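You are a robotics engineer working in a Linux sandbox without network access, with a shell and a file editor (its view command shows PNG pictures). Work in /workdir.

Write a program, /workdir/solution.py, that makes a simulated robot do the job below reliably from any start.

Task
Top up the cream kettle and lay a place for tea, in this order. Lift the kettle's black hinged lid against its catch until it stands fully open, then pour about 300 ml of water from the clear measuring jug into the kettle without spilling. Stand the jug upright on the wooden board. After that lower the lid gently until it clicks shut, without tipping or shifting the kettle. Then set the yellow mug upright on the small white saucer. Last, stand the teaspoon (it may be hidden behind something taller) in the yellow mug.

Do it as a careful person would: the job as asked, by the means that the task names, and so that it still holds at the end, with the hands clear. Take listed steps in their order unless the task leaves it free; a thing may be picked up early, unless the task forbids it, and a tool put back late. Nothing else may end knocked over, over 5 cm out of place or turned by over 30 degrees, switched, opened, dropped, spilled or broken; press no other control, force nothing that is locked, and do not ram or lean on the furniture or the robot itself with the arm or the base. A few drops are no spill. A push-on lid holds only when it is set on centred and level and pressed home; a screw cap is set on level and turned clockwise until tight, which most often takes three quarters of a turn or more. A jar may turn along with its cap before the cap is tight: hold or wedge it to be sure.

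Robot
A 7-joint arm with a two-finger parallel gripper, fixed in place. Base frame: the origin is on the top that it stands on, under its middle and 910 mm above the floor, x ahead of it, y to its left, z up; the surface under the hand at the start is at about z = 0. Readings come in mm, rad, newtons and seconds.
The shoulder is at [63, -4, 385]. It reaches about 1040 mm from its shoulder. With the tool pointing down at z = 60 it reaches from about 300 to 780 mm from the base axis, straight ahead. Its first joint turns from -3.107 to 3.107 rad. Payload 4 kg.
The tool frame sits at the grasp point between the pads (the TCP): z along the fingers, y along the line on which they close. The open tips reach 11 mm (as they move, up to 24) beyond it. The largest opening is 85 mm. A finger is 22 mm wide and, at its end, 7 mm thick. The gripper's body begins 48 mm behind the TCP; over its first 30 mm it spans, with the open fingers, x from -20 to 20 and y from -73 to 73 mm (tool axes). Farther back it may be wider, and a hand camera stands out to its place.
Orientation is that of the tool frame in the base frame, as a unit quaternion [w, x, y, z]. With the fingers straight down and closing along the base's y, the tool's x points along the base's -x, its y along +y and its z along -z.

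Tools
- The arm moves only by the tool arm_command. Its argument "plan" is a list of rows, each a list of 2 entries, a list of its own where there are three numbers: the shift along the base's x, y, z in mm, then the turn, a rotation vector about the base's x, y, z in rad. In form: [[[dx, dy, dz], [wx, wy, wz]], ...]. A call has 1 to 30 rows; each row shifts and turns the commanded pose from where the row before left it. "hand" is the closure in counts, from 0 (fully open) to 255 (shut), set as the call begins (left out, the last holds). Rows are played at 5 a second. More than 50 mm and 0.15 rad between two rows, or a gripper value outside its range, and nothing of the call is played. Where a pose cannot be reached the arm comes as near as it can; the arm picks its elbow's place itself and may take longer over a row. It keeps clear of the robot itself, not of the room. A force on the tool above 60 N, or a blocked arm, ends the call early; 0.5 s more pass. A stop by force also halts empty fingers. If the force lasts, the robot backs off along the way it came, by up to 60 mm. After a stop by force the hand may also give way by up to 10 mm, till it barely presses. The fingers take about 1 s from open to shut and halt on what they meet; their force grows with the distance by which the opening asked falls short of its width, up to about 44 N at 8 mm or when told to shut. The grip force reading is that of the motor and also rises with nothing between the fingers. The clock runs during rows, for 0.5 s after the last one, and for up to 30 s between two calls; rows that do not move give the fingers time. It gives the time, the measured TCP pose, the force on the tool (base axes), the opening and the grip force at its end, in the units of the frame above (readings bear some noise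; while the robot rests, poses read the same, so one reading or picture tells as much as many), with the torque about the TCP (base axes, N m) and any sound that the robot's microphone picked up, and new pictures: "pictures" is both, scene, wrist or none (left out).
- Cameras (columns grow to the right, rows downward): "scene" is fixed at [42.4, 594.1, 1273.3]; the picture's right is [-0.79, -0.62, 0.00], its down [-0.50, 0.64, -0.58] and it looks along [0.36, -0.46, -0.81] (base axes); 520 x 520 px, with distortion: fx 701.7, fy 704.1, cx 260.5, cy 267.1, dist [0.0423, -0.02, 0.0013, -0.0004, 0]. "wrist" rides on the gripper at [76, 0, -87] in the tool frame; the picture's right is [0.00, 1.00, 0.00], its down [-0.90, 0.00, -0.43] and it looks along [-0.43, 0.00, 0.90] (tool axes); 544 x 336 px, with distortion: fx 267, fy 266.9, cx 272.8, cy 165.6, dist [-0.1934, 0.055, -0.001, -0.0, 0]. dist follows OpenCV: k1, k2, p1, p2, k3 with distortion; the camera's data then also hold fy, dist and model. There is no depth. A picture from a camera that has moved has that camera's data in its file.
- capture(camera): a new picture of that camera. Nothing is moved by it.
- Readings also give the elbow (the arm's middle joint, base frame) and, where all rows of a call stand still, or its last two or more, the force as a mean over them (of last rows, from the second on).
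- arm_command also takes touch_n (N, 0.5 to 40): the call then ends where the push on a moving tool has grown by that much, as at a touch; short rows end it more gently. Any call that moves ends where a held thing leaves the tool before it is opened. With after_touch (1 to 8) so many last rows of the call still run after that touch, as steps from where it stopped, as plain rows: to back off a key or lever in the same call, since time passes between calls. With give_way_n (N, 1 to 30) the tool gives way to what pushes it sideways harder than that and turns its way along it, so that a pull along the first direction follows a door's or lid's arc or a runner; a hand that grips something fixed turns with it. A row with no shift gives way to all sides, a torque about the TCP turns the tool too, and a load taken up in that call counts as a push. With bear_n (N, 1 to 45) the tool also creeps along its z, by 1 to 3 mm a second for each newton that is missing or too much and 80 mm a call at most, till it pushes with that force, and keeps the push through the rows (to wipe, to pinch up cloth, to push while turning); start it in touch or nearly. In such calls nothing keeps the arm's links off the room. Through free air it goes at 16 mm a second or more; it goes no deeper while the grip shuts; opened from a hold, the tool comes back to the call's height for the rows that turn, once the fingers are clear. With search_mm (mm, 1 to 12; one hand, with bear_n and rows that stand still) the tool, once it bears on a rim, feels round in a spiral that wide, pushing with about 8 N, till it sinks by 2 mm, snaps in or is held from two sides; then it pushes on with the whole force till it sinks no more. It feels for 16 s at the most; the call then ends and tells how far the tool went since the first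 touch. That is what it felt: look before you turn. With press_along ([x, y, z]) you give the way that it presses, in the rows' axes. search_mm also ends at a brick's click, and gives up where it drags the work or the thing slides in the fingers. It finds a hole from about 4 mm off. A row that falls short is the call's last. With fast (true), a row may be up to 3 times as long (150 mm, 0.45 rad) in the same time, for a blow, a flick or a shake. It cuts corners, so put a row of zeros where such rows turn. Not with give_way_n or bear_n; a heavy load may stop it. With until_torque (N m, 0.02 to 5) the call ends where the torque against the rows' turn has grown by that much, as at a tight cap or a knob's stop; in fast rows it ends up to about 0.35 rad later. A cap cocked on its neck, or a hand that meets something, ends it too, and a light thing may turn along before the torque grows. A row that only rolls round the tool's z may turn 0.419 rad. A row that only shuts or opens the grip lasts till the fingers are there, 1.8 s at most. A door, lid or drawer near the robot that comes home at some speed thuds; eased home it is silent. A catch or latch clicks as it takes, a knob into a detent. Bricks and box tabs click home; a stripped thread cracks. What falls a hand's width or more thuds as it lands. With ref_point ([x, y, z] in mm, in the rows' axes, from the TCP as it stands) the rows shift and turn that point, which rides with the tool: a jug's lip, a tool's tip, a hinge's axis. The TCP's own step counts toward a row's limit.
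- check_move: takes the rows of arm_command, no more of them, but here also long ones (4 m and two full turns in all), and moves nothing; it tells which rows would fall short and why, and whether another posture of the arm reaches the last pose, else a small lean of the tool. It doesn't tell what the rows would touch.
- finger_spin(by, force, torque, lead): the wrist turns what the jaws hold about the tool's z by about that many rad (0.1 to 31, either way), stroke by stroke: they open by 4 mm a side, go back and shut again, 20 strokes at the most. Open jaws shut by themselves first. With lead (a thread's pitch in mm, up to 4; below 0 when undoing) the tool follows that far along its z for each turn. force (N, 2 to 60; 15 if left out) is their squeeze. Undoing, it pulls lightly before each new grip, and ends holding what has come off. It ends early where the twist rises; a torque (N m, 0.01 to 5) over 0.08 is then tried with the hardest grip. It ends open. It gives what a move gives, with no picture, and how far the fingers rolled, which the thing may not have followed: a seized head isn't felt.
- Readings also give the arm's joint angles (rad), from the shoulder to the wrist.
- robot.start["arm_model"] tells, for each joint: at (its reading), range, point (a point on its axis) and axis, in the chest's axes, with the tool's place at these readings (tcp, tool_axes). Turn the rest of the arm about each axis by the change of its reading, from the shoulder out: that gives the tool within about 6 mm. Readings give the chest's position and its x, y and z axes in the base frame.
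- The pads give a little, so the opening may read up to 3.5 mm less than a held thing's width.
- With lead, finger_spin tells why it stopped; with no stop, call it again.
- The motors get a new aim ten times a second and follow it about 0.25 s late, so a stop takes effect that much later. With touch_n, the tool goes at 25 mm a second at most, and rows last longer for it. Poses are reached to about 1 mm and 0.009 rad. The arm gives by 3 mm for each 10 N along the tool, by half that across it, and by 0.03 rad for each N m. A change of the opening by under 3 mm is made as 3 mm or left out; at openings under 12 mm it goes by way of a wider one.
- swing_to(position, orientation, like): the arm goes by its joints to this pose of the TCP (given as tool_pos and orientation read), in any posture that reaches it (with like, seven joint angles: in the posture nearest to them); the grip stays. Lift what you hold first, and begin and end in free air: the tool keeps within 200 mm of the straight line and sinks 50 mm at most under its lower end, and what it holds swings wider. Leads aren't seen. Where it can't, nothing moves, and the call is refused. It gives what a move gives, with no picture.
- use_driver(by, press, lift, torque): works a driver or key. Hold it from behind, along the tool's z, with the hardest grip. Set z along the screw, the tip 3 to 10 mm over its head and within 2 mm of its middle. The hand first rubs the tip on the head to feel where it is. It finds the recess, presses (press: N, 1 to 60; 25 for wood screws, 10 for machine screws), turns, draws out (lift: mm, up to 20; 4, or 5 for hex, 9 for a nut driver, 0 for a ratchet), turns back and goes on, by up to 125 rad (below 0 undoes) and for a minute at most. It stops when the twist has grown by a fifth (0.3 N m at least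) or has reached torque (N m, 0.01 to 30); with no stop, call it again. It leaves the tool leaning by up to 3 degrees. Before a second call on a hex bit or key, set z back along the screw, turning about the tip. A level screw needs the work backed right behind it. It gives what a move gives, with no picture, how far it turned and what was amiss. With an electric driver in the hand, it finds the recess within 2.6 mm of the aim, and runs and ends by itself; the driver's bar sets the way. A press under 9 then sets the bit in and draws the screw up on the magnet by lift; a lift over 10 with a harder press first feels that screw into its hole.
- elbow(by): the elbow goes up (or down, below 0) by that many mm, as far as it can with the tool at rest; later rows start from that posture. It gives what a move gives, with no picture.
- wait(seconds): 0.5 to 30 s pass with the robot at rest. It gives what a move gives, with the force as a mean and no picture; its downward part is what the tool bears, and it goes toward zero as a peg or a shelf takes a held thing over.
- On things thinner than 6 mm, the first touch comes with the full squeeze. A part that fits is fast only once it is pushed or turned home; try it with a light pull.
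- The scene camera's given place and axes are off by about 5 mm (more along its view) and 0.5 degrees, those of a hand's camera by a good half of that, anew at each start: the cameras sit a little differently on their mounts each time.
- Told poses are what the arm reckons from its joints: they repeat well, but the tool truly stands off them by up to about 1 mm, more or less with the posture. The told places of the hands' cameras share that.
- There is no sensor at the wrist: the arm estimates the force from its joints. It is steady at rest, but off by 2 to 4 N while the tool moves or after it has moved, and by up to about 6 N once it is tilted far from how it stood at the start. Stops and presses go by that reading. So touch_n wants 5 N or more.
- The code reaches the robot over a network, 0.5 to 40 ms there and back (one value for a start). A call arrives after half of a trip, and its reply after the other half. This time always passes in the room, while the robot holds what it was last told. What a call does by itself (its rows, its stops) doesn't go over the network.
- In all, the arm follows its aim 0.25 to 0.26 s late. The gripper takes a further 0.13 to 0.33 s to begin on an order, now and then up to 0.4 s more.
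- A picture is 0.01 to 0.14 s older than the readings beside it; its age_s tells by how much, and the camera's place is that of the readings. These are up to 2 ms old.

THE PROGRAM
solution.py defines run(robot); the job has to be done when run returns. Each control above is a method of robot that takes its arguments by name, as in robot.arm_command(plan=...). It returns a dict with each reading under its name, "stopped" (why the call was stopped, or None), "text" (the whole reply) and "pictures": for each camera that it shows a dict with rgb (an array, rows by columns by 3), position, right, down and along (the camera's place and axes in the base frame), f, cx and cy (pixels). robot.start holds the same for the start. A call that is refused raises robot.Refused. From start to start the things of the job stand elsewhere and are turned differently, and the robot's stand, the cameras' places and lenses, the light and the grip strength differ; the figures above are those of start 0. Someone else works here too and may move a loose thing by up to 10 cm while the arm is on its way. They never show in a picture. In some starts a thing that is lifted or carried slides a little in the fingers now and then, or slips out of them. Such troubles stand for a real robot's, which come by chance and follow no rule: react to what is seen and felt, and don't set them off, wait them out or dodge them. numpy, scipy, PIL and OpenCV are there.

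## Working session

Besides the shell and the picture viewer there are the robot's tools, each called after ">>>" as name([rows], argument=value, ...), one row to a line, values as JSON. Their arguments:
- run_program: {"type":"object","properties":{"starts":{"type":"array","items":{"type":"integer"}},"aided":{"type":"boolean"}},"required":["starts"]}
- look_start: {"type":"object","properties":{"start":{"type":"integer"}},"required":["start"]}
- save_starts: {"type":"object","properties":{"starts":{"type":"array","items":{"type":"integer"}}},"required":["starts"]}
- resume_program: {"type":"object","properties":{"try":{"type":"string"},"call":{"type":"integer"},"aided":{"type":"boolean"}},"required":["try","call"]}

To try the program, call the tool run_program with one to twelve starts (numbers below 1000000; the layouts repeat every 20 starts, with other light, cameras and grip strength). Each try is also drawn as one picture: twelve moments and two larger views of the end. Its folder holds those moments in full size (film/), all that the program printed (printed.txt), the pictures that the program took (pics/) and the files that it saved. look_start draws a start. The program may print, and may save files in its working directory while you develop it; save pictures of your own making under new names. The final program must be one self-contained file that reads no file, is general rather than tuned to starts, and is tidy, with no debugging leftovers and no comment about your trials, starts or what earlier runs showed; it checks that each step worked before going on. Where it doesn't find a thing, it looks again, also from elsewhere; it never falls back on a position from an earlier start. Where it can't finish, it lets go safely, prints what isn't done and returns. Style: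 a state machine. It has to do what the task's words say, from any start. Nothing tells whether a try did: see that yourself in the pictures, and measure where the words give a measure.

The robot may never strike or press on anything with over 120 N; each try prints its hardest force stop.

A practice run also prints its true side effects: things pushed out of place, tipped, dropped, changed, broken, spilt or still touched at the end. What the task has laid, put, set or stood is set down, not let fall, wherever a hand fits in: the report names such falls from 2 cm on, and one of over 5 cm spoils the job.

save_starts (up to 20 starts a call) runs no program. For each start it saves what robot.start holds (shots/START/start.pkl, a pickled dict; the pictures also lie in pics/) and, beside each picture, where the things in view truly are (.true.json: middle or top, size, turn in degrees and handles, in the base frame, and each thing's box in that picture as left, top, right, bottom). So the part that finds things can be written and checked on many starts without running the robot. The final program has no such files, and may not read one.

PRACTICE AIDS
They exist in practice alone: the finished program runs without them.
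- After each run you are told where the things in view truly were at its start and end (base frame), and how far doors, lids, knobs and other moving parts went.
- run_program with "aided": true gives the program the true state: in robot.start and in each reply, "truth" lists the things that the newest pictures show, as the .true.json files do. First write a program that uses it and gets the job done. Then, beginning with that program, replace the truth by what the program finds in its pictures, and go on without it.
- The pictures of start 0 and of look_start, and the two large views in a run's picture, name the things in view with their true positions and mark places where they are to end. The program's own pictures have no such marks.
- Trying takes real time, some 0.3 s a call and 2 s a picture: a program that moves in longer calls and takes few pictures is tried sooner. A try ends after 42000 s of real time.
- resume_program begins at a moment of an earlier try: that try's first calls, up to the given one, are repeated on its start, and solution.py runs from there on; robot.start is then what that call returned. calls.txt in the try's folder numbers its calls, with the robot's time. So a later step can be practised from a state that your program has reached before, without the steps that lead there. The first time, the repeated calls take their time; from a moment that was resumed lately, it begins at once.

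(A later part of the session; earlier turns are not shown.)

```bash
cd /workdir && cat src/30_motion.py src/35_sight.py
```

```text
# ---------------------------------------------------------------- moving

FREE_PACE = (45.0, 0.14)
CARRY_PACE = (22.0, 0.08)
NEAR_PACE = (12.0, 0.05)
FINE_PACE = (4.0, 0.04)
TOUCH_PACE = (1.2, 0.015)
POUR_PACE = (3.0, 0.008)
SHOULDER = np.eye(7)[1]
STILL = [[0, 0, 0], [0, 0, 0]]


class Motion:
    """Drives the robot and keeps its latest readings."""

    def __init__(self, robot):
        self.robot = robot
        self.arm = Arm(robot.start)
        self.reading = robot.start
        self.heard = ""
        self.load = None

    @property
    def pose(self):
        pose = shift(self.reading["tool_pos"])
        pose[:3, :3] = Rotation.from_quat(np.roll(self.reading["orientation"], -1)).as_matrix()
        return pose

    @property
    def joints(self):
        return np.array(self.reading["joint angles"])

    @property
    def width(self):
        return self.reading["width"]

    @property
    def balls(self):
        """Balls that cover the hand, with its open fingers or with what they hold."""
        return OPEN_HAND if self.load is None else np.r_[HAND_BALLS, self.load]

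    def command(self, rows, **options):
        self.reading = self.robot.arm_command(plan=rows, pictures="none", **options)
        self.heard += self.reading["text"]
        return self.reading["stopped"] or ("out of reach" if "out of reach" in self.reading["text"] else None)

    def rest(self, seconds=0.5):
        self.reading = self.robot.wait(seconds=seconds)
        self.heard += self.reading["text"]

    def rows(self, path, pace):
        poses = [self.pose]
        for goal in path:
            steps = max(gap(poses[-1], goal) / pace[0], np.linalg.norm(rotation_between(poses[-1], goal)) / pace[1])
            poses += between(poses[-1], goal, max(1, int(np.ceil(steps))))
        return [[(b - a)[:3, 3].tolist(), rotation_between(a, b).tolist()] for a, b in zip(poses, poses[1:])]

    def glide(self, path, pace, **options):
        """Go through the poses; gives why the arm was stopped on the way, or None."""
        rows = self.rows(path, pace)
        for first in range(0, len(rows), 30):
            stopped = self.command(rows[first:first + 30], **options)
            if stopped:
                return stopped
        return None

    def go(self, path, pace, **options):
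        stopped = self.glide(path, pace, **options)
        if stopped:
            raise Trouble(f"the arm was stopped: {stopped}")
        if gap(self.pose, path[-1]) > 8 or np.linalg.norm(rotation_between(self.pose, path[-1])) > 0.08:
            raise Trouble("the arm fell short of its goal")

    def open_to(self, width):
        self.command([STILL] * 3, hand=closure(width))

    def swing(self, posture):
        pose = self.arm.forward(posture[None])[0][0]
        orientation = np.roll(Rotation.from_matrix(pose[:3, :3]).as_quat(), 1)
        try:
            self.reading = self.robot.swing_to(position=pose[:3, 3].tolist(), orientation=orientation.tolist(),
                                               like=posture.tolist())
        except self.robot.Refused as refusal:
            raise Trouble(f"the arm found no way: {refusal}") from None

    def route(self, posture, posts):
        """Poses on a way by the joints that passes over the posts, drawn back at the shoulder if need be."""
        start, balls = self.joints, self.balls
        ends = self.arm.clearance(np.array([start, posture]), posts, balls)
        routes = []
        for first, second in itertools.product((0, 0.15, 0.3, 0.5), repeat=2):
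            corners = [start, start - first * SHOULDER, posture - second * SHOULDER, posture]
            steps = [np.linspace(a, b, 2 + int(np.abs(b - a).max() / 0.1))[1:]
                     for a, b in zip(corners, corners[1:]) if np.abs(b - a).max() > 0]
            q = np.concatenate(steps or [posture[None]])
            t = np.arange(1, len(q) + 1)
            wanted = np.minimum(50, np.minimum(ends[0] - 2 + 6 * t, ends[1] - 2 + 6 * (len(q) - t)))
            lack = max(0, (wanted - self.arm.clearance(q, posts, balls)).max())
            routes.append((lack + first + second, q))
        return list(self.arm.forward(min(routes, key=lambda route: route[0])[1])[0])

    def aloft(self, posture):
        """The posture drawn back at the shoulder till the hand is high above all things."""
        q = posture - np.arange(0, 1, 0.05)[:, None] * SHOULDER
        return q[np.argmax(np.minimum(self.arm.forward(q)[0][:, 2, 3], 420))]

    def goes_well(self, option, posture):
        """Whether the option's path goes about as well from this posture as from the one planned."""
        scores, _ = self.arm.rate(np.array([posture, option["posture"]]), np.array([option["path"]] * 2),
                                  option["posts"], option["balls"])
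        return scores[0] > scores[1] - 0.8

    def reach(self, options, posts):
        """Take the hand over the posts to where the best of the ranked options begins; gives that option."""
        if not options:
            raise Trouble("it is out of the arm's reach")
        return self.travel(options[0], posts + [CLUTTER]) if self.load is None else self.carry(options, posts + [CLUTTER])

    def travel(self, option, posts):
        """Go there by rows if the arm then stands well for the option, else swing it round high up."""
        way = self.arm.ranked([dict(path=self.route(option["posture"], posts))], [], start=self.joints)
        if not way or not self.goes_well(option, way[0]["last"]):
            self.glide(self.route(self.aloft(self.joints), posts), FREE_PACE)
            self.swing(self.aloft(option["posture"]))
        self.go(self.route(option["posture"], posts)[:-1] + [option["path"][0]], FREE_PACE)
        return option

    def sweep(self, goal, more_turn, lift, spread):
        """Poses on a way round the arm's foot to the goal, which turns the tool about the vertical first of all."""
        start, t = self.pose, np.linspace(0, 1, 17)[1:]
        wrists = np.array([pose[:3, 3] - WRIST_LENGTH * pose[:3, 2] for pose in (start, goal)])
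        radii, bearings = np.hypot(*(wrists[:, :2] - self.arm.foot).T), self.arm.bearing(wrists)
        radius, bearing, height = (np.interp(t, [0, 1], ends) for ends in (radii, bearings, wrists[:, 2]))
        radius, height = radius + spread * np.sin(np.pi * t), height + lift * np.sin(np.pi * t)
        yaw = yaw_of(goal @ np.linalg.inv(start)) + more_turn
        poses = np.array([turn(Z, share * yaw) @ pose
                          for share, pose in zip(t, between(start, turn(Z, -yaw) @ goal, len(t)))])
        poses[:, :3, 3] = WRIST_LENGTH * poses[:, :3, 2] + np.c_[
            self.arm.foot + radius[:, None] * np.c_[np.cos(bearing), np.sin(bearing)], height]
        return list(poses)

    def carry(self, options, posts):
        """Carry what is held, without tilting it on the way, to the first option that goes well from here."""
        ways = list(itertools.product((0, 2 * np.pi, -2 * np.pi), (0, 60, 130), (0, -70, 70)))
        for option in options[:12]:
            sweeps = [dict(path=self.sweep(option["path"][0], more_turn, lift, spread), cost=(lift + abs(spread)) / 80)
                      for more_turn, lift, spread in ways]
            for sweep in self.arm.ranked(sweeps, posts, self.balls, self.joints)[:3]:
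                if self.arm.ranked([option], option["posts"], option["balls"], sweep["last"]):
                    self.go(sweep["path"], CARRY_PACE)
                    return option
        raise Trouble("no way to carry it was found")


# ---------------------------------------------------------------- seeing

class Outline:
    """Edges in space, as probes: each a point, a point along the edge and a point outside it.

    The shade tells how the inside of an edge differs from its outside. The edge of a thin rod
    shows beside its probe, by the rod's radius.
    """

    def __init__(self, probes, shades, beside=0.0):
        self.probes = np.asarray(probes, float)
        self.shades, self.beside = np.broadcast_to(shades, len(probes)), np.broadcast_to(beside, len(probes))

    def __add__(self, other):
        return Outline(np.r_[self.probes, other.probes], np.r_[self.shades, other.shades], np.r_[self.beside, other.beside])

    def at(self, pose):
        return Outline(apply(pose, self.probes), self.shades, self.beside)

    def mirrored(self):
        return self + self.at(np.diag([1.0, -1, 1, 1]))


DARKER, LIGHTER, WARMER, BLUER = range(4)
CELL = 3.0


def edge(corners, shade, count, up=Z):
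    """An edge through the corners; seen from where up points, its inside is on the left."""
    corners = np.asarray(corners, float)
    way = np.r_[0, np.cumsum(np.linalg.norm(np.diff(corners, axis=0), axis=1))]
    marks = (np.arange(count)[:, None] + [0.25, 0.5, 0.75]) * way[-1] / count
    points = np.stack([np.interp(marks, way, axis) for axis in corners.T], -1)
    point, along = points[:, 1], unit(points[:, 2] - points[:, 0])
    return Outline(np.stack([point, point + along, point + np.cross(along, up)], 1), shade)


def ring(radius, z, first=0, last=360):
    """Corners of a level circle, or of its arc between two angles in degrees."""
    angles = deg(np.linspace(first, last, 97))
    return np.c_[radius * np.cos(angles), radius * np.sin(angles), np.full(97, z)]


def nudge(change):
    """The pose for a shift (mm) and a small turn (degrees), six numbers."""
    return shift(change[:3]) @ turn(deg(change[3:6]), 1)


class View:
    """A picture of the hand's camera, with the part that the gripper hides left out."""

    def __init__(self, picture, width):
        self.picture = picture
        self.told = shift(picture["position"])
        self.told[:3, :3] = Rotation.from_matrix(np.c_[picture["right"], picture["down"], picture["along"]]).as_matrix()
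        self.width = width
        logs = np.log(picture["rgb"].astype(np.float32) + 12)
        light = cv2.GaussianBlur(logs.mean(2), (0, 0), 0.6)
        warm = cv2.GaussianBlur(logs[..., 0] - logs[..., 2], (0, 0), 0.8)
        self.fields = np.array([-light, light, warm, -warm])
        self.camera = self.tool = self.clear = None

    def seat(self, mount, correction):
        """Place the camera by its mount on the hand and the correction to that, and mask the gripper."""
        self.camera, self.tool = self.told @ correction, self.told @ np.linalg.inv(mount)
        self.clear = np.zeros(self.fields.shape[1:], np.uint8)
        self.clear[3:-3, 3:-3] = 1
        inner, tip = self.width / 2 - 1.5, tip_reach(self.width) + 1.5
        pad = [(x, inner + y, tip + z) for x in (-12, 12) for y, z in ((0, 0), (10, 0), (16, -18), (18, -41), (0, -41))]
        links = [(x, inner + y, tip + z) for x in (-15, 19.5) for y, z in ((1, -47), (23, -47), (59, -82), (1, -82))]
        palm = [(x, y, -58) for x in (0, 30) for y in (0, 24)]
        for part, side in itertools.product((pad, links, palm), (1, -1)):
            self.hide(apply(self.tool, np.multiply(part, [1, side, 1])))
        return self

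    def hide(self, points):
        cv2.fillConvexPoly(self.clear, cv2.convexHull(self.project(points).astype(np.int32)), 0)

    def project(self, points):
        picture, (k1, k2, p1, p2, k3) = self.picture, self.picture["dist"]
        local = (points - self.camera[:3, 3]) @ self.camera[:3, :3]
        x, y = np.moveaxis(np.clip(local[..., :2] / np.maximum(local[..., 2:], 1e-3), -3, 3), -1, 0)
        r = x * x + y * y
        bend = 1 + r * (k1 + r * (k2 + r * k3))
        return np.stack([picture["f"] * (x * bend + 2 * p1 * x * y + p2 * (r + 2 * x * x)) + picture["cx"],
                         picture["fy"] * (y * bend + p1 * (r + 2 * y * y) + 2 * p2 * x * y) + picture["cy"]], -1)

    def shows(self, pixels):
        return ndimage.map_coordinates(self.clear, np.moveaxis(pixels, -1, 0)[::-1], order=0) > 0

    def edges(self, outline, reach):
        """For each probe: its pixel and outward normal, how far off the best edge lies, and its contrast."""
        pixel, along, outside = np.moveaxis(self.project(outline.probes), 1, 0)
        normal = unit((along - pixel)[:, ::-1] * [1, -1] + 1e-9)
        normal *= np.where(np.sum(normal * (outside - pixel), 1) < 0, -1, 1)[:, None]
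        steps = np.arange(-reach - 1.25, reach + 1.3, 0.25)
        scale = self.picture["f"] / np.linalg.norm(outline.probes[:, 0] - self.camera[:3, 3], axis=1)
        beside = np.sign(outline.beside) * np.hypot(outline.beside * scale, 1)
        spots = pixel[:, None] + (beside[:, None] + steps)[..., None] * normal[:, None]
        sideways = normal[:, None, ::-1] * [1, -1]
        layer = np.repeat(outline.shades[:, None], len(steps), 1)
        profile = sum(ndimage.map_coordinates(self.fields, [layer, *np.moveaxis(spots + k * sideways, -1, 0)[::-1]],
                                              order=1, mode="nearest") for k in (-1, 0, 1)) / 3
        drop = ndimage.gaussian_filter1d(profile[:, :-8] - profile[:, 8:], 1.5, axis=1, mode="nearest")
        steps, row = steps[4:-4], np.arange(len(pixel))
        peaks = np.where((drop[:, 1:-1] > drop[:, :-2]) & (drop[:, 1:-1] >= drop[:, 2:]), drop[:, 1:-1], 0)
        best = np.argmax(peaks * np.exp(-(steps[1:-1] / reach) ** 2), 1)
        before, peak, after = (drop[row, best + k] for k in range(3))
        offset = steps[best + 1] + 0.125 * np.clip((after - before) / (2 * peak - before - after + 1e-9), -1, 1)
        contrast = np.where(self.shows(pixel), np.maximum(peaks[row, best], 0), np.nan)
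        return pixel, normal, offset, contrast


def fit(view, shape, spread, reaches=(5, 3, 2, 2), faint=0.04):
    """Lay an outline on the picture's edges. shape gives it for some numbers, which may stray by spread from zero.

    Gives the numbers and the share of the visible probes that then lie on an edge.
    """
    spread = np.asarray(spread, float)
    numbers = np.zeros(len(spread))
    for reach in reaches:
        pixel, normal, offset, contrast = view.edges(shape(numbers), reach)
        slopes = np.array([np.sum((view.project(shape(numbers + step).probes[:, 0]) - pixel) * normal, 1) / 0.01
                           for step in np.diag(0.01 * spread)]).T
        trust = np.nan_to_num(contrast ** 2 / (contrast ** 2 + faint ** 2))
        change = np.zeros(len(spread))
        for slack in np.geomspace(reach, 0.5, 5):
            weight = trust / (1 + ((offset - slopes @ change) / slack) ** 2) ** 2
            change = np.linalg.solve((slopes.T * weight) @ slopes + np.eye(len(spread)),
                                     (slopes.T * weight) @ offset - numbers / spread)
        numbers = numbers + change * spread
    return numbers, agreement(view, shape(numbers), faint)


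def agreement(view, outline, faint):
    """The share of the outline's visible probes that lie on an edge of the picture."""
    pixel, _, offset, contrast = view.edges(outline, 3)
    slack = 1 + 0.7 * np.linalg.norm(view.project(outline.probes[:, 2]) - pixel, axis=1)
    return np.sum((np.abs(offset) < slack) & (contrast > faint)) / max(np.isfinite(contrast).sum(), 0.25 * len(pixel))


def slopes_over(views, ground, shade, faint):
    """How clearly, and which way, the shade falls off over a level grid of points, as the mean of the views."""
    total, seen = np.zeros((2, *ground.shape[:2]), np.float32), np.zeros(ground.shape[:2], np.float32)
    for view in views:
        pixels = view.project(ground).astype(np.float32)
        blur = 0.5 * CELL * view.picture["f"] / max(view.camera[2, 3] - ground[0, 0, 2], 100)
        field = cv2.remap(cv2.GaussianBlur(view.fields[shade], (0, 0), blur), pixels, None, cv2.INTER_LINEAR)
        clear = cv2.erode(cv2.remap(view.clear, pixels, None, cv2.INTER_NEAREST), np.ones((3, 3)))
        slope = 2 * np.array(np.gradient(field)[::-1])
        total -= clear * slope / np.sqrt(cv2.dilate(np.sum(slope ** 2, 0), np.ones((5, 5))) + faint ** 2)
        seen += clear
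    return total / (seen + 0.1 * len(views))


def search(views, thing, centre, span):
    """The likeliest poses of a thing within span of centre, best first.

    A pose scores well only where each of the thing's parts has its edges in the pictures.
    """
    border = int(max(np.abs(part.probes[..., :2]).max() for part in thing.parts) * 1.5 / CELL)
    size = 2 * int(span / CELL) + 1
    marks = (np.arange(size + 2 * border) - border - size // 2) * CELL
    ground = np.stack(np.meshgrid(centre[0] + marks, centre[1] + marks, centre[2:3]), -1)[:, :, 0]
    slopes = [{shade: slopes_over(views, ground + part.probes[:, 0, 2].mean() * Z, shade, thing.faint)
               for shade in set(part.shades)} for part in thing.parts]
    best, yaws = np.zeros((size, size), np.float32), np.zeros((size, size))
    for yaw in deg(np.arange(0, thing.period, thing.yaw_step)):
        score = 1
        for part, maps in zip(thing.parts, slopes):
            own = np.zeros((size, size), np.float32)
            for (point, _, outside), shade in zip(apply(turn(Z, yaw), part.probes), part.shades):
                i, j = np.round(point[1::-1] / CELL).astype(int) + border
                for slope, share in zip(maps[shade], outside - point):
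                    own = cv2.scaleAdd(slope[i:i + size, j:j + size], share / len(part.shades), own)
            score = score * np.maximum(own, 0.02)
        yaws[score > best] = yaw
        best = np.maximum(best, score)
    best = best ** (1 / len(thing.parts))
    peaks = np.argwhere((best == ndimage.maximum_filter(best, int(80 / CELL))) & (best > 0.08))
    peaks = sorted(peaks.tolist(), key=lambda peak: -best[tuple(peak)])[:3]
    return [shift(ground[i + border, j + border]) @ turn(Z, yaws[i, j]) for i, j in peaks]
```

```bash
cd /workdir && cat src/36_shapes.py src/40_eyes.py
```

```text
# The edges of the open fingers' pads in the tool frame, by which the camera's place on the hand is checked.
PADS = (edge([(7, 42.5, 10.6), (-8, 42.5, 10.6)], DARKER, 8, -Y)
        + edge([(-10.7, 42.5, 8), (-10.7, 42.5, -24)], DARKER, 12, -Y)
        + edge([(10.8, 43.9, -24), (10.8, 43.9, 8)], LIGHTER, 12, -X)
        + edge([(10.8, 49.1, 0), (10.8, 49.1, -24)], LIGHTER, 10, -X)
        + edge([(10.8, 48, -26.5), (10.8, 45, -26.5)], LIGHTER, 4, -X)).mirrored()


@dataclass
class Thing:
    """How a thing looks and how much room it takes, in its own frame."""
    outline: Outline        # its exact edges
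    parts: list             # its parts' edges as they look from afar
    faint: float            # the contrast below which such an edge counts for little
    posts: list             # upright posts that cover it
    middle: tuple           # where to look at it,
    distance: float         # from how far
    tilt: float = 0         # and how many degrees off the vertical
    sure: float = 0.7       # the share of its edges that has to be seen
    yaw_step: float = 10    # degrees between the turns that are tried
    period: float = 360     # degrees after which it looks the same


def level(corners, z):
    return [(x, y, z) for x, y in corners]


def dark_line(corners, count, half_width):
    middle = edge(corners, DARKER, count).probes
    out = half_width * (middle[:, 2:] - middle[:, :1])
    return (Outline(middle + out, DARKER) + Outline(middle - out, LIGHTER)).mirrored()


def dark_rod(corners, count, radius):
    middle = edge(corners, DARKER, count).probes
    return (Outline(middle, DARKER, radius) + Outline(middle, LIGHTER, -radius)).mirrored()


LID = edge(ring(59, 196, 15, 133), DARKER, 24).mirrored()
KETTLE_HANDLE = edge(level([(114, 10.8), (70, 10.8)], 183), DARKER, 12).mirrored()
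KETTLE_SPOUT = edge(level([(-47, 32), (-60, 19), (-72, 8)], 196), DARKER, 5).mirrored()
JUG_ROUND = ring(58.7, 145, 12, 125)
JUG_SPOUT = level([(-40, 42.5), (-50, 30.5), (-60, 18.5), (-67, 9.5), (-70.3, 3.5), (-71, 0)], 145)
BOARD_HALF = (edge(level([(129, -78), (129, 78)], BOARD_Z), WARMER, 10)
              + edge(level([(118, 89), (-118, 89)], BOARD_Z), WARMER, 14))
MUG_RIM = edge(ring(37.5, 95), BLUER, 32) + edge(ring(40, 93.5, 20, 340), WARMER, 24) + edge(ring(35.7, 95), DARKER, 16)
MUG_HANDLE = edge(level([(70, 6.6), (46, 7.2)], 74), WARMER, 6).mirrored()
SAUCER_RIM = edge(ring(75, 18), LIGHTER, 64)
SPOON_HANDLE = edge([(20, 2.2, 13), (0, 2.5, 10), (-30, 3.3, 4.5), (-64, 4, 1.5)], DARKER, 14).mirrored()
SPOON_BOWL = [edge(ring(1, 13, first, last) * [22.5, 13.8, 1] + [46.5, 0, 0], DARKER, 4).mirrored()
              for first, last in ((0, 50), (50, 120), (120, 160))]

KETTLE_POSTS = [(0, 0, 60, 198), (0, 0, 78, 90), (-62, 0, 18, 197), (85, 0, 12, 190), (105, 0, 12, 190),
                (128, 0, 12, 170), (55, -97, 22, 30)]

THINGS = {
    "kettle": Thing(LID + KETTLE_HANDLE + KETTLE_SPOUT, [LID + KETTLE_SPOUT, KETTLE_HANDLE], 0.3,
                    KETTLE_POSTS + [(-13, 0, 13, 227)], (30, 0, 197), 260, yaw_step=5),
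    "jug": Thing(dark_line(JUG_ROUND, 20, 1.3) + dark_line(JUG_SPOUT, 14, 1.3),
                 [dark_line(JUG_ROUND, 12, 3), dark_line(JUG_SPOUT[2:], 4, 3)], 0.06,
                 [(0, 0, 60, 146), (-58, 0, 14, 146), (88, 0, 14, 140)], (10, 0, 100), 280, tilt=30, yaw_step=5),
    "board": Thing(BOARD_HALF + BOARD_HALF.at(HALF_TURN), [BOARD_HALF, BOARD_HALF.at(HALF_TURN)], 0.2,
                   [(x, y, 36, BOARD_Z) for x in (-100, -50, 0, 50, 100) for y in (-60, 0, 60)],
                   (0, 0, BOARD_Z), 340, sure=0.6, yaw_step=3, period=180),
    "mug": Thing(MUG_RIM + MUG_HANDLE, [edge(ring(34.5, 95), BLUER, 24), edge(ring(42, 75), WARMER, 24), MUG_HANDLE],
                 0.25, [(0, 0, 40, 95), (62, 0, 16, 85)], (10, 0, 70), 260),
    "saucer": Thing(SAUCER_RIM, [SAUCER_RIM], 0.04, [(0, 0, 75, 19)], (0, 0, 10), 300, period=1),
    "spoon": Thing(sum(SPOON_BOWL, SPOON_HANDLE), [SPOON_HANDLE] + SPOON_BOWL, 0.2,
                   [(x, 0, 22, 14) for x in (-50, -15, 20, 50)], (0, 0, 5), 310, sure=0.6, yaw_step=4),
}
OPEN_KETTLE = Thing(KETTLE_HANDLE + KETTLE_SPOUT, [KETTLE_SPOUT, KETTLE_HANDLE], 0.3,
                    KETTLE_POSTS + [(57, y, 14, 304) for y in (-45, -22, 0, 22, 45)] + [(72, 0, 15, 290)],
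                    (10, 0, 197), 330, yaw_step=5)


def lid_turn(angle):
    return turn(Y, angle, LID_PIVOT)


def water_line(z):
    radius = 46.2 + 0.081 * z
    return edge(ring(radius, z), DARKER, 48) + edge(ring(radius + 0.8, z), BLUER, 48)


# Spots on the counter to look at, as (bearing in degrees, distance, degrees off the vertical).
SURVEY = [(-25, 780, 10), (10, 780, 10), (45, 780, 10), (35, 400, 0), (-15, 400, 0)]
WIDER_SURVEY = [(-60, 600, 0), (-35, 850, 20), (-8, 900, 20), (28, 850, 20), (65, 650, 0), (70, 350, 0), (10, 550, 0)]
WITHIN_REACH = 1000


class Eyes:
    """Finds the things with the hand's camera and keeps track of where they stand."""

    def __init__(self, motion):
        self.motion, self.arm = motion, motion.arm
        self.places, self.rivals = {}, {}
        self.lid = 0.0
        self.first = View(motion.reading["pictures"]["wrist"], motion.width)
        self.mount, self.correction = np.linalg.inv(motion.pose) @ self.first.told, np.eye(4)

    def thing(self, name):
        return OPEN_KETTLE if name == "kettle" and self.lid > LID_OPEN / 2 else THINGS[name]

    def posts(self, *without):
        return [(*apply(place, [x, y, 0])[:2], radius, place[2, 3] + height)
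                for name, place in self.places.items() if name not in without
                for x, y, radius, height in self.thing(name).posts]

    def support(self, name, place):
        """The height of what a thing stands on at this place."""
        for under, height, half_size in (("board", BOARD_Z, (130, 90)), ("saucer", SAUCER_Z, (25, 25))):
            if name not in ("board", "saucer") and under in self.places:
                if np.all(np.abs(apply(np.linalg.inv(self.places[under]), place[:3, 3])[:2]) < half_size):
                    return height
        return 0

    def snap(self):
        picture = self.motion.robot.capture(camera="wrist")["pictures"]["wrist"]
        return View(picture, self.motion.width).seat(self.mount, self.correction)

    def look(self, target, distance, tilt):
        """Take a picture of a point; what the hand holds stays as upright as it is, below the line of sight."""
        if self.motion.load is None:
            aim, home, travel_cost = Z, self.arm.bearing(target) + np.pi, 0
            attitudes = [(pinch(target, home + deg(side), deg(25.5 + tilt + more), 0, 0), abs(side) / 60 + abs(more) / 10)
                         for side, more in itertools.product((0, 30, -30, 60, -60), (0, 12, -12, 24, -24))]
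        else:
            aim, travel_cost = unit(np.array([0, -0.32, 1])), 0.01
            attitudes = [(turn(Z, deg(side)) @ self.motion.pose, abs(side) / 180) for side in range(-180, 180, 20)]
        options = []
        for (attitude, cost), farther in itertools.product(attitudes, (1, 1.2, 1.45, 1.75)):
            pose = shift(target - apply(attitude @ self.mount, farther * distance * aim)) @ attitude
            options.append(dict(path=[pose], cost=cost + 8 * (farther - 1) + travel_cost * gap(pose, self.motion.pose)))
        posts = self.posts()
        self.motion.reach(self.arm.ranked(options, posts + [CLUTTER], self.motion.balls), posts)
        return self.snap()

    def survey(self, spots):
        return [self.look(apply(turn(Z, deg(bearing)), distance * X), 600, tilt) for bearing, distance, tilt in spots]

    def calibrate(self, views):
        """Find how the camera really sits on the hand, from where the open fingers show in the pictures."""
        mean = copy.copy(views[0])
        mean.fields = np.mean([view.fields for view in views], 0)
        mean.camera, mean.clear = np.eye(4), np.ones(mean.fields.shape[1:], np.uint8)
        numbers, _ = fit(mean, lambda change: PADS.at(np.linalg.inv(self.mount @ nudge(change))),
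                         [1.5, 1.5, 3, 0.3, 0.3, 0.3], (12, 8, 5, 3, 2, 2), 0.1)
        self.correction = nudge(numbers)
        for view in views:
            view.seat(self.mount, self.correction)

    def candidates(self, name, views):
        found = search(views, self.thing(name), (600, 100, 0), 700)
        return [place for place in found if np.hypot(*place[:2, 3]) < WITHIN_REACH]

    def take_stock(self):
        views = [self.first] + self.survey(SURVEY)
        self.calibrate(views)
        self.rivals = {name: self.candidates(name, views) for name in THINGS}
        self.places = {name: found.pop(0) for name, found in self.rivals.items() if found}

    def guesses(self, name):
        """Places where a thing may be: where it was, what else looked like it, and what new surveys show."""
        if name in self.places:
            yield self.places[name]
        yield from self.rivals.pop(name, [])
        if self.motion.load is None:
            for spots in (SURVEY, WIDER_SURVEY):
                yield from self.candidates(name, self.survey(spots))

    def match(self, name, view, guess):
        """The thing's exact place in the view if it stands close to the guess, else None."""
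        thing = self.thing(name)
        guess = stand(*guess[:2, 3], yaw_of(guess), self.support(name, guess))
        numbers, share = fit(view, lambda change: thing.outline.at(guess @ stand(*change[:2], deg(change[2]))),
                             [5, 5, 8], faint=min(thing.faint / 2, 0.05))
        return guess @ stand(*numbers[:2], deg(numbers[2])) if share >= thing.sure else None

    def spot(self, name, view, guess):
        """The thing's exact place in the view if it stands anywhere round the guess, else None."""
        for candidate in search([view], self.thing(name), guess[:3, 3], 150):
            place = self.match(name, view, candidate)
            if place is not None:
                return place
        return None

    def locate(self, name):
        """Look at a thing from close by and note its place; gives the view."""
        thing = self.thing(name)
        for guess in self.guesses(name):
            for farther, tilt in ((1, 0), (1, 0), (1.5, 12)):
                view = self.look(apply(guess, thing.middle), farther * thing.distance, thing.tilt + tilt)
                place = self.spot(name, view, guess)
                if place is not None and gap(place, guess) < 40:
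                    self.places[name] = place
                    return view
                guess = guess if place is None else place
        raise Trouble(f"the {name} was not found")

    def confirm(self, name, view):
        """Make sure that the view shows a thing at its place, and refine that."""
        place = self.match(name, view, self.places[name])
        if place is None or gap(place, self.places[name]) > 8:
            raise Trouble(f"the {name} is no longer where it was")
        self.places[name] = place
        return place

    def lid_angle(self, view):
        """How far the lid stands open, as the view shows it."""
        def lid(angle):
            return LID.at(self.places["kettle"] @ lid_turn(angle))
        rough = max(deg(np.arange(0, 85, 2)), key=lambda angle: agreement(view, lid(angle), 0.1))
        numbers, _ = fit(view, lambda change: lid(rough + deg(change[0])), [3])
        return rough + deg(numbers[0])

    def water_ml(self, view):
        """How much water the standing jug holds, from the height of its surface in the view."""
        def line(z):
            return water_line(z).at(self.places["jug"])
        rough = max(np.arange(2, 125, 1.5), key=lambda z: np.nanmean(np.minimum(view.edges(line(z), 2)[3], 0.1)))
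        numbers, _ = fit(view, lambda change: line(rough + change[0]), [5], (3, 2, 2), 0.03)
        return np.interp(rough + numbers[0], JUG_MARKS, 125 * np.arange(len(JUG_MARKS)))

    def grip_on(self, name, grip):
        """How the hand holds a thing now (the tool's pose in the thing's frame), given how it held it before."""
        view, thing = self.snap(), THINGS[name]

        def slid(change):
            return shift([0, 0, 10]) @ nudge(change) @ shift([0, 0, -10]) @ np.linalg.inv(grip)
        numbers, share = fit(view, lambda change: thing.outline.at(view.tool @ slid(change)),
                             [3, 0.5, 3, 3, 4, 3], (20, 12, 8, 5, 3, 3))
        return np.linalg.inv(slid(numbers)) if share > 0.4 else grip
```

```bash
cd /workdir && cat src/50_moves.py src/60_job.py
```

```text
# ---------------------------------------------------------------- ways to handle the things
# A move is a dict with the tool's grip in the held thing's frame, and its own path in the frame of a standing thing.

CARRY_HEIGHT = 210
JUG_SIDES = (90, -90)
MUG_LEANS = (35, 45, 55)
SPOON_GRIPS = [(25, 0), (35, 0), (45, 0), (25, 1), (35, 1)]


def taking(grip, lift=CARRY_HEIGHT, **notes):
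    return dict(notes, grip=grip, own=[backed(grip, 100), backed(grip, 50), grip, raised(grip, lift / 2), raised(grip, lift)])


def setting(grip, goal, drop=CARRY_HEIGHT, **notes):
    down = goal @ grip
    return dict(notes, goal=goal, own=[raised(down, drop), raised(down, drop / 2), down, backed(down, 50), backed(down, 100)])


def lid_moves(first, last):
    """Pinches of the knob that take the lid from one angle to another."""
    moves = []
    for bearing, lean in itertools.product(range(0, 360, 30), (15, 30)):
        pinched = pinch(KNOB, deg(bearing), deg(lean), 0, tip_reach(KNOB_WIDTH) - 8)
        arc = [lid_turn(angle) @ pinched for angle in np.linspace(first, last, 9)]
        moves.append(dict(grip=arc[0], pinched=pinched, own=[backed(arc[0], 100), backed(arc[0], 50), *arc,
                                                             backed(arc[-1], 50), backed(arc[-1], 100)]))
    return moves


def jug_grip(side):
    """A pinch of the handle from one side, with one finger through it, so that the jug cannot swing."""
    return pinch([95, 0, 80], deg(side), deg(45), 0, 8)


def jug_pushes():
    """Pinches of the handle from above, by which the jug can be turned where it stands."""
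    return [pinch([94, 0, 110], 0, deg(lean), flip, 5) for lean, flip in
            ((0, 0), (0, 1), (20, 0), (20, 1), (-20, 0), (-20, 1), (45, 0))]


def pouring(bearing, tilt):
    """The jug's pose in the kettle's frame: its lip over the opening, as low as its body allows."""
    height = np.interp(tilt, deg([0, 30, 45, 55, 65]), [362, 295, 250, 234, 222])
    return turn(Z, bearing) @ shift([-15, 0, height]) @ HALF_TURN @ turn(Y, -tilt) @ shift(-JUG_LIP)


def pour_moves(grip):
    return [dict(bearing=bearing, cost=abs(bearing), own=[pouring(bearing, tilt) @ grip for tilt in deg(range(0, 91, 15))])
            for bearing in deg(range(-60, 61, 15))]


def kept_ml(tilt):
    """How much water stays in the jug at this tilt."""
    z = np.arange(1.5, JUG_LIP[2])
    radius = 46 + 0.081 * z
    reach = np.clip((JUG_LIP[0] + (JUG_LIP[2] - z) / np.tan(tilt)) / radius, -1, 1)
    return np.sum(radius ** 2 * (np.pi - np.arccos(reach) + reach * np.sqrt(1 - reach ** 2))) / 1000


def tilt_keeping(ml):
    tilts = deg(np.arange(90, 5, -1))
    return np.interp(ml, [kept_ml(tilt) for tilt in tilts], tilts)


def mug_grip(bearing, lean):
    return pinch([0, 0, 78], deg(bearing), deg(lean), 0, 0)


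def spoon_grip(lean, flip):
    """A pinch of the handle with the fingers' lowest corner just above the counter."""
    return pinch([-20 + 6 * np.sign(lean), 0, 1 + 11 * abs(np.sin(deg(lean)))], np.pi, deg(lean), flip, tip_reach(SPOON_WIDTH))


def spoon_moves(grip, lean):
    """Ways to stand the spoon in the mug, upright or a little aslant, with the fingers clear of the rim."""
    return [setting(grip, turn(Z, deg(bearing)) @ shift([tip, 0, MUG_FLOOR_Z + 2]) @ turn(Y, deg(90 - slant)) @ shift(-SPOON_TIP),
                    cost=max(0, 45 - lean - slant) / 10)
            for bearing in range(0, 360, 15) for slant, tip in ((0, -10), (10, 5), (18, 17)) if lean + slant >= 35]


def cover(posts):
    """Balls that cover upright posts."""
    return np.array([(x + (radius - 12) * np.cos(angle), y + (radius - 12) * np.sin(angle), z, 13)
                     for x, y, radius, height in posts for z in np.linspace(12, height - 12, 1 + height // 60)
                     for angle in np.linspace(0, 2 * np.pi, 1 + radius // 7, endpoint=False)])


# ---------------------------------------------------------------- the job

STEPS = ["open the lid", "pour the water", "stand the jug on the board", "shut the lid",
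         "set the mug on the saucer", "stand the spoon in the mug"]
MOST_VISITS = 7
POUR_SLACK_ML = 35


class Job:
    """The state machine. Each state is a method that gives the next state, or raises Trouble to be tried again."""

    def __init__(self, robot):
        self.motion = Motion(robot)
        self.arm, self.eyes = self.motion.arm, Eyes(self.motion)
        self.done = 0
        self.held = self.grip = self.opening = None
        self.water = self.water_to_keep = self.jug_home = None

    def run(self):
        state, visits = self.take_stock, Counter()
        while state and visits[state] < MOST_VISITS:
            visits[state] += 1
            try:
                state = state()
            except Trouble as trouble:
                print(f"{state.__name__}: {trouble}")
                self.recover()
        if state:
            self.give_up()

    # ------------------------------------------------------------ states

    def take_stock(self):
        self.eyes.take_stock()
        return self.open_lid

    def open_lid(self):
        self.eyes.locate("kettle")
        self.swing_lid(LID_OPEN + deg(1))
        if self.eyes.lid < LID_OPEN - deg(4):
            raise Trouble("the lid does not stand open")
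        self.done = 1
        return self.take_jug

    def take_jug(self):
        self.eyes.locate("kettle")
        self.water = self.eyes.water_ml(self.eyes.locate("jug"))
        if self.water_to_keep is None:
            self.water_to_keep, self.jug_home = max(self.water - POUR_ML, 0), self.eyes.places["jug"]
        moves = self.worth(taking(jug_grip(side), use=self.rank("kettle", pour_moves(jug_grip(side)), "jug"))
                           for side in JUG_SIDES)
        options = self.rank("jug", moves, "jug")
        if not options:
            self.turn_round("jug", jug_pushes(), 45, (15, 26), 2, moves)
            return self.take_jug
        self.lift("jug", options, 30, (6, 15))
        return self.pour if self.water > self.water_to_keep + POUR_SLACK_ML else self.stand_jug

    def pour(self):
        if not self.held:
            return self.take_jug
        self.eyes.locate("kettle")
        self.grip = self.eyes.grip_on("jug", self.grip)
        bearing = self.motion.reach(self.rank("kettle", pour_moves(self.grip), "jug"), self.eyes.posts("jug"))["bearing"]
        first, last = tilt_keeping(self.water) - deg(8), tilt_keeping(self.water_to_keep)

        def tip(start, end, pace):
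            self.motion.go([self.eyes.places["kettle"] @ pouring(bearing, tilt) @ self.grip
                            for tilt in np.linspace(start, end, 2 + int(abs(end - start) / deg(5)))], pace)
        tip(0, first, NEAR_PACE)
        for start, end in ((first, last - deg(3)), (last - deg(3), last)):
            self.grip = self.eyes.grip_on("jug", self.grip)
            tip(start, end, POUR_PACE)
        self.motion.rest(3)
        self.water = self.water_to_keep
        tip(last, 0, NEAR_PACE)
        return self.stand_jug

    def stand_jug(self):
        if not self.held:
            return self.take_jug
        self.eyes.locate("board")
        self.grip = self.eyes.grip_on("jug", self.grip)
        clear_side = unit(apply(np.linalg.inv(self.eyes.places["board"]), self.jug_home[:3, 3]))
        goals = [stand(0, 0, yaw, BOARD_Z) for yaw in deg(range(0, 360, 15))]
        self.set_down("board", [setting(self.grip, goal, cost=3 * (goal @ self.grip)[:3, 2] @ clear_side) for goal in goals])
        return self.check_jug

    def check_jug(self):
        self.water = self.eyes.water_ml(self.eyes.locate("jug"))
        self.eyes.locate("board")
        place = apply(np.linalg.inv(self.eyes.places["board"]), self.eyes.places["jug"][:3, 3])
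        if self.water > self.water_to_keep + POUR_SLACK_ML or np.any(np.abs(place[:2]) > (65, 30)):
            return self.take_jug
        self.done = 3
        return self.shut_lid

    def shut_lid(self):
        self.eyes.locate("kettle")
        self.swing_lid(0)
        if self.eyes.lid > deg(2):
            raise Trouble("the lid is not shut")
        self.done = 4
        return self.take_mug

    def take_mug(self):
        self.eyes.locate("saucer")
        self.eyes.locate("mug")
        uses = {lean: self.rank("saucer", self.mug_settings(mug_grip(0, lean)), "mug") for lean in MUG_LEANS}
        moves = self.worth(taking(mug_grip(bearing, lean), use=uses[lean], cost=abs(lean - 45) / 20)
                           for bearing in (*range(-54, 55, 12), *range(126, 235, 12)) for lean in MUG_LEANS)
        self.lift("mug", self.rank("mug", moves, "mug", OPEN_HAND), 85, (MUG_WIDTH - 6, MUG_WIDTH + 3))
        return self.set_mug

    def set_mug(self):
        if not self.held:
            return self.take_mug
        self.eyes.locate("saucer")
        self.grip = self.eyes.grip_on("mug", self.grip)
        self.set_down("saucer", self.mug_settings(self.grip))
        return self.check_mug

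    def check_mug(self):
        self.eyes.confirm("saucer", self.eyes.locate("mug"))
        if gap(self.eyes.places["mug"], raised(self.eyes.places["saucer"], SAUCER_Z)) > 8:
            return self.take_mug
        self.done = 5
        return self.take_spoon

    def take_spoon(self):
        self.eyes.locate("spoon")
        moves = self.worth(taking(spoon_grip(lean, flip), lean=lean, cost=flip / 2,
                                  use=self.rank("mug", spoon_moves(spoon_grip(lean, flip), lean), "spoon"))
                           for lean, flip in SPOON_GRIPS)
        options = self.rank("spoon", moves, "spoon")
        if not options:
            grips = [spoon_grip(lean, flip) for lean in (-45, -30, -10, 10) for flip in (0, 1)]
            self.turn_round("spoon", grips, 22, (1.5, 10), 25, moves)
            return self.take_spoon
        self.lean = self.lift("spoon", options, 22, (1.5, 10))["lean"]
        return self.stand_spoon

    def stand_spoon(self):
        if not self.held:
            return self.take_spoon
        self.eyes.locate("mug")
        self.grip = self.eyes.grip_on("spoon", self.grip)
        self.set_down("mug", spoon_moves(self.grip, self.lean), overshoot=0)
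        return self.check_spoon

    def check_spoon(self):
        self.eyes.locate("mug")
        self.done = 6
        return None

    # ------------------------------------------------------------ planning

    def rank(self, name, moves, without, balls=HAND_BALLS):
        """The moves at a thing that the arm can make, best first, clear of all things but the one handled."""
        options = [dict(move, path=self.eyes.places[name] @ np.array(move["own"])) for move in moves]
        return self.arm.ranked(options, self.eyes.posts(without), balls)

    @staticmethod
    def worth(moves):
        """The moves that can be put to their use, the cheaper the better that use goes."""
        return [dict(move, cost=move.get("cost", 0) - move["use"][0]["score"]) for move in moves if move["use"]]

    @staticmethod
    def mug_settings(grip):
        return [setting(grip, stand(0, 0, yaw, SAUCER_Z)) for yaw in deg(range(0, 360, 15))]

    # ------------------------------------------------------------ handling

    def grasp(self, name, options, opening, widths):
        """Close the fingers on a thing by the best of the options; gives that option."""
        option = self.motion.reach(options, self.eyes.posts())
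        place = self.eyes.confirm(name, self.eyes.snap())
        self.opening = opening
        self.motion.open_to(opening)
        self.motion.go([place @ backed(option["grip"], 70), place @ option["grip"]], NEAR_PACE, touch_n=12)
        self.motion.open_to(0)
        if not widths[0] < self.motion.width < widths[1]:
            raise Trouble(f"the fingers missed their grip on the {name}")
        return option

    def release(self):
        """Open the fingers and draw them back."""
        self.held = self.motion.load = None
        if self.opening:
            self.motion.open_to(self.opening)
            self.motion.glide([backed(self.motion.pose, 100)], NEAR_PACE)
            self.opening = None
        self.motion.open_to(85)

    def lift(self, name, options, opening, widths):
        option = self.grasp(name, options, opening, widths)
        self.held, self.grip = name, option["grip"]
        balls = cover(THINGS[name].posts)
        self.motion.load = np.c_[apply(np.linalg.inv(self.grip), balls[:, :3]), balls[:, 3]]
        self.origin = self.eyes.places.pop(name)
        self.motion.go([raised(self.origin @ self.grip, 12)], FINE_PACE)
        self.motion.go([raised(self.origin @ self.grip, CARRY_HEIGHT)], NEAR_PACE)
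        return option

    def set_down(self, name, moves, overshoot=8):
        """Set the held thing down on or in another by the best of the moves."""
        option = self.motion.reach(self.rank(name, moves, name, OPEN_HAND), self.eyes.posts())
        self.lower(self.eyes.places[name] @ option["goal"], overshoot)

    def lower(self, goal, overshoot):
        self.motion.go([raised(goal @ self.grip, 12)], NEAR_PACE, touch_n=12)
        self.motion.glide([raised(goal @ self.grip, -overshoot)], TOUCH_PACE, touch_n=7)
        self.eyes.places[self.held] = goal
        self.release()

    def swing_lid(self, angle):
        """Take the lid by its knob to an angle, let go, and see where it stands then."""
        option = self.grasp("kettle", self.rank("kettle", lid_moves(self.eyes.lid, angle), "kettle"), 50,
                            (KNOB_WIDTH - 4, KNOB_WIDTH + 3))

        def arc(first, last):
            return [self.eyes.places["kettle"] @ lid_turn(step) @ option["pinched"]
                    for step in np.linspace(first, last, 2 + int(abs(last - first) / deg(5)))[1:]]
        try:
            if angle:
                self.motion.go(arc(self.eyes.lid, angle), FINE_PACE)
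            else:
                self.motion.go(arc(self.eyes.lid, deg(8)), FINE_PACE)
                self.motion.heard = ""
                for first, last in zip(deg([8, 1, 0, -1, -2, -3]), deg([1, 0, -1, -2, -3, -4])):
                    if self.motion.glide(arc(first, last), TOUCH_PACE) or "click" in self.motion.heard:
                        break
        finally:
            self.release()
            self.eyes.lid = self.eyes.lid_angle(self.eyes.snap())

    def turn_round(self, name, grips, opening, widths, lift, moves):
        """Shift and turn a thing on the counter till one of the moves can be made on it."""
        place, posts = self.eyes.places[name], self.eyes.posts(name)
        inland = [self.eyes.places[other][:2, 3] for other in ("kettle", "board") if other in self.eyes.places]
        spots = [place[:2, 3]] + [place[:2, 3] + share * (toward - place[:2, 3])
                                  for toward in inland + [self.jug_home[:2, 3]] for share in (0.15, 0.3, 0.5, 0.8)]
        balls, ways = cover(THINGS[name].posts), []
        for spot, angle in itertools.product(spots, deg(range(-210, 211, 30))):
            way = [shift([*(share * (spot - place[:2, 3])), 0]) @ place @ turn(Z, share * angle) for share in np.linspace(0, 1, 11)]
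            if room(np.array([apply(pose, balls[:, :3]) for pose in way[1:]]), balls[:, 3], posts).min() > 12:
                ways.append(way)
        ends = self.arm.ranked([dict(way=way, path=way[-1] @ np.array(move["own"]),
                                     cost=move["cost"] + gap(way[0], way[-1]) / 100) for way in ways for move in moves], posts)
        options = [dict(grip=grip, way=end["way"], cost=-end["score"],
                        path=[place @ backed(grip, 100), *(pose @ grip for pose in end["way"]), end["way"][-1] @ backed(grip, 100)])
                   for end in {id(end["way"]): end for end in ends[::-1]}.values() for grip in grips]
        option = self.grasp(name, self.arm.ranked(options, posts), opening, widths)
        way = [pose @ np.linalg.inv(place) @ self.eyes.places[name] for pose in option["way"]]
        self.motion.go([raised(pose @ option["grip"], lift) for pose in way] + [way[-1] @ option["grip"]], (6, 0.06))
        self.eyes.places[name] = way[-1]
        self.release()

    # ------------------------------------------------------------ trouble

    def recover(self):
        if not self.held:
            self.release()

    def give_up(self):
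        print("Not done:", ", ".join(STEPS[self.done:]))


def run(robot):
    Job(robot).run()
```

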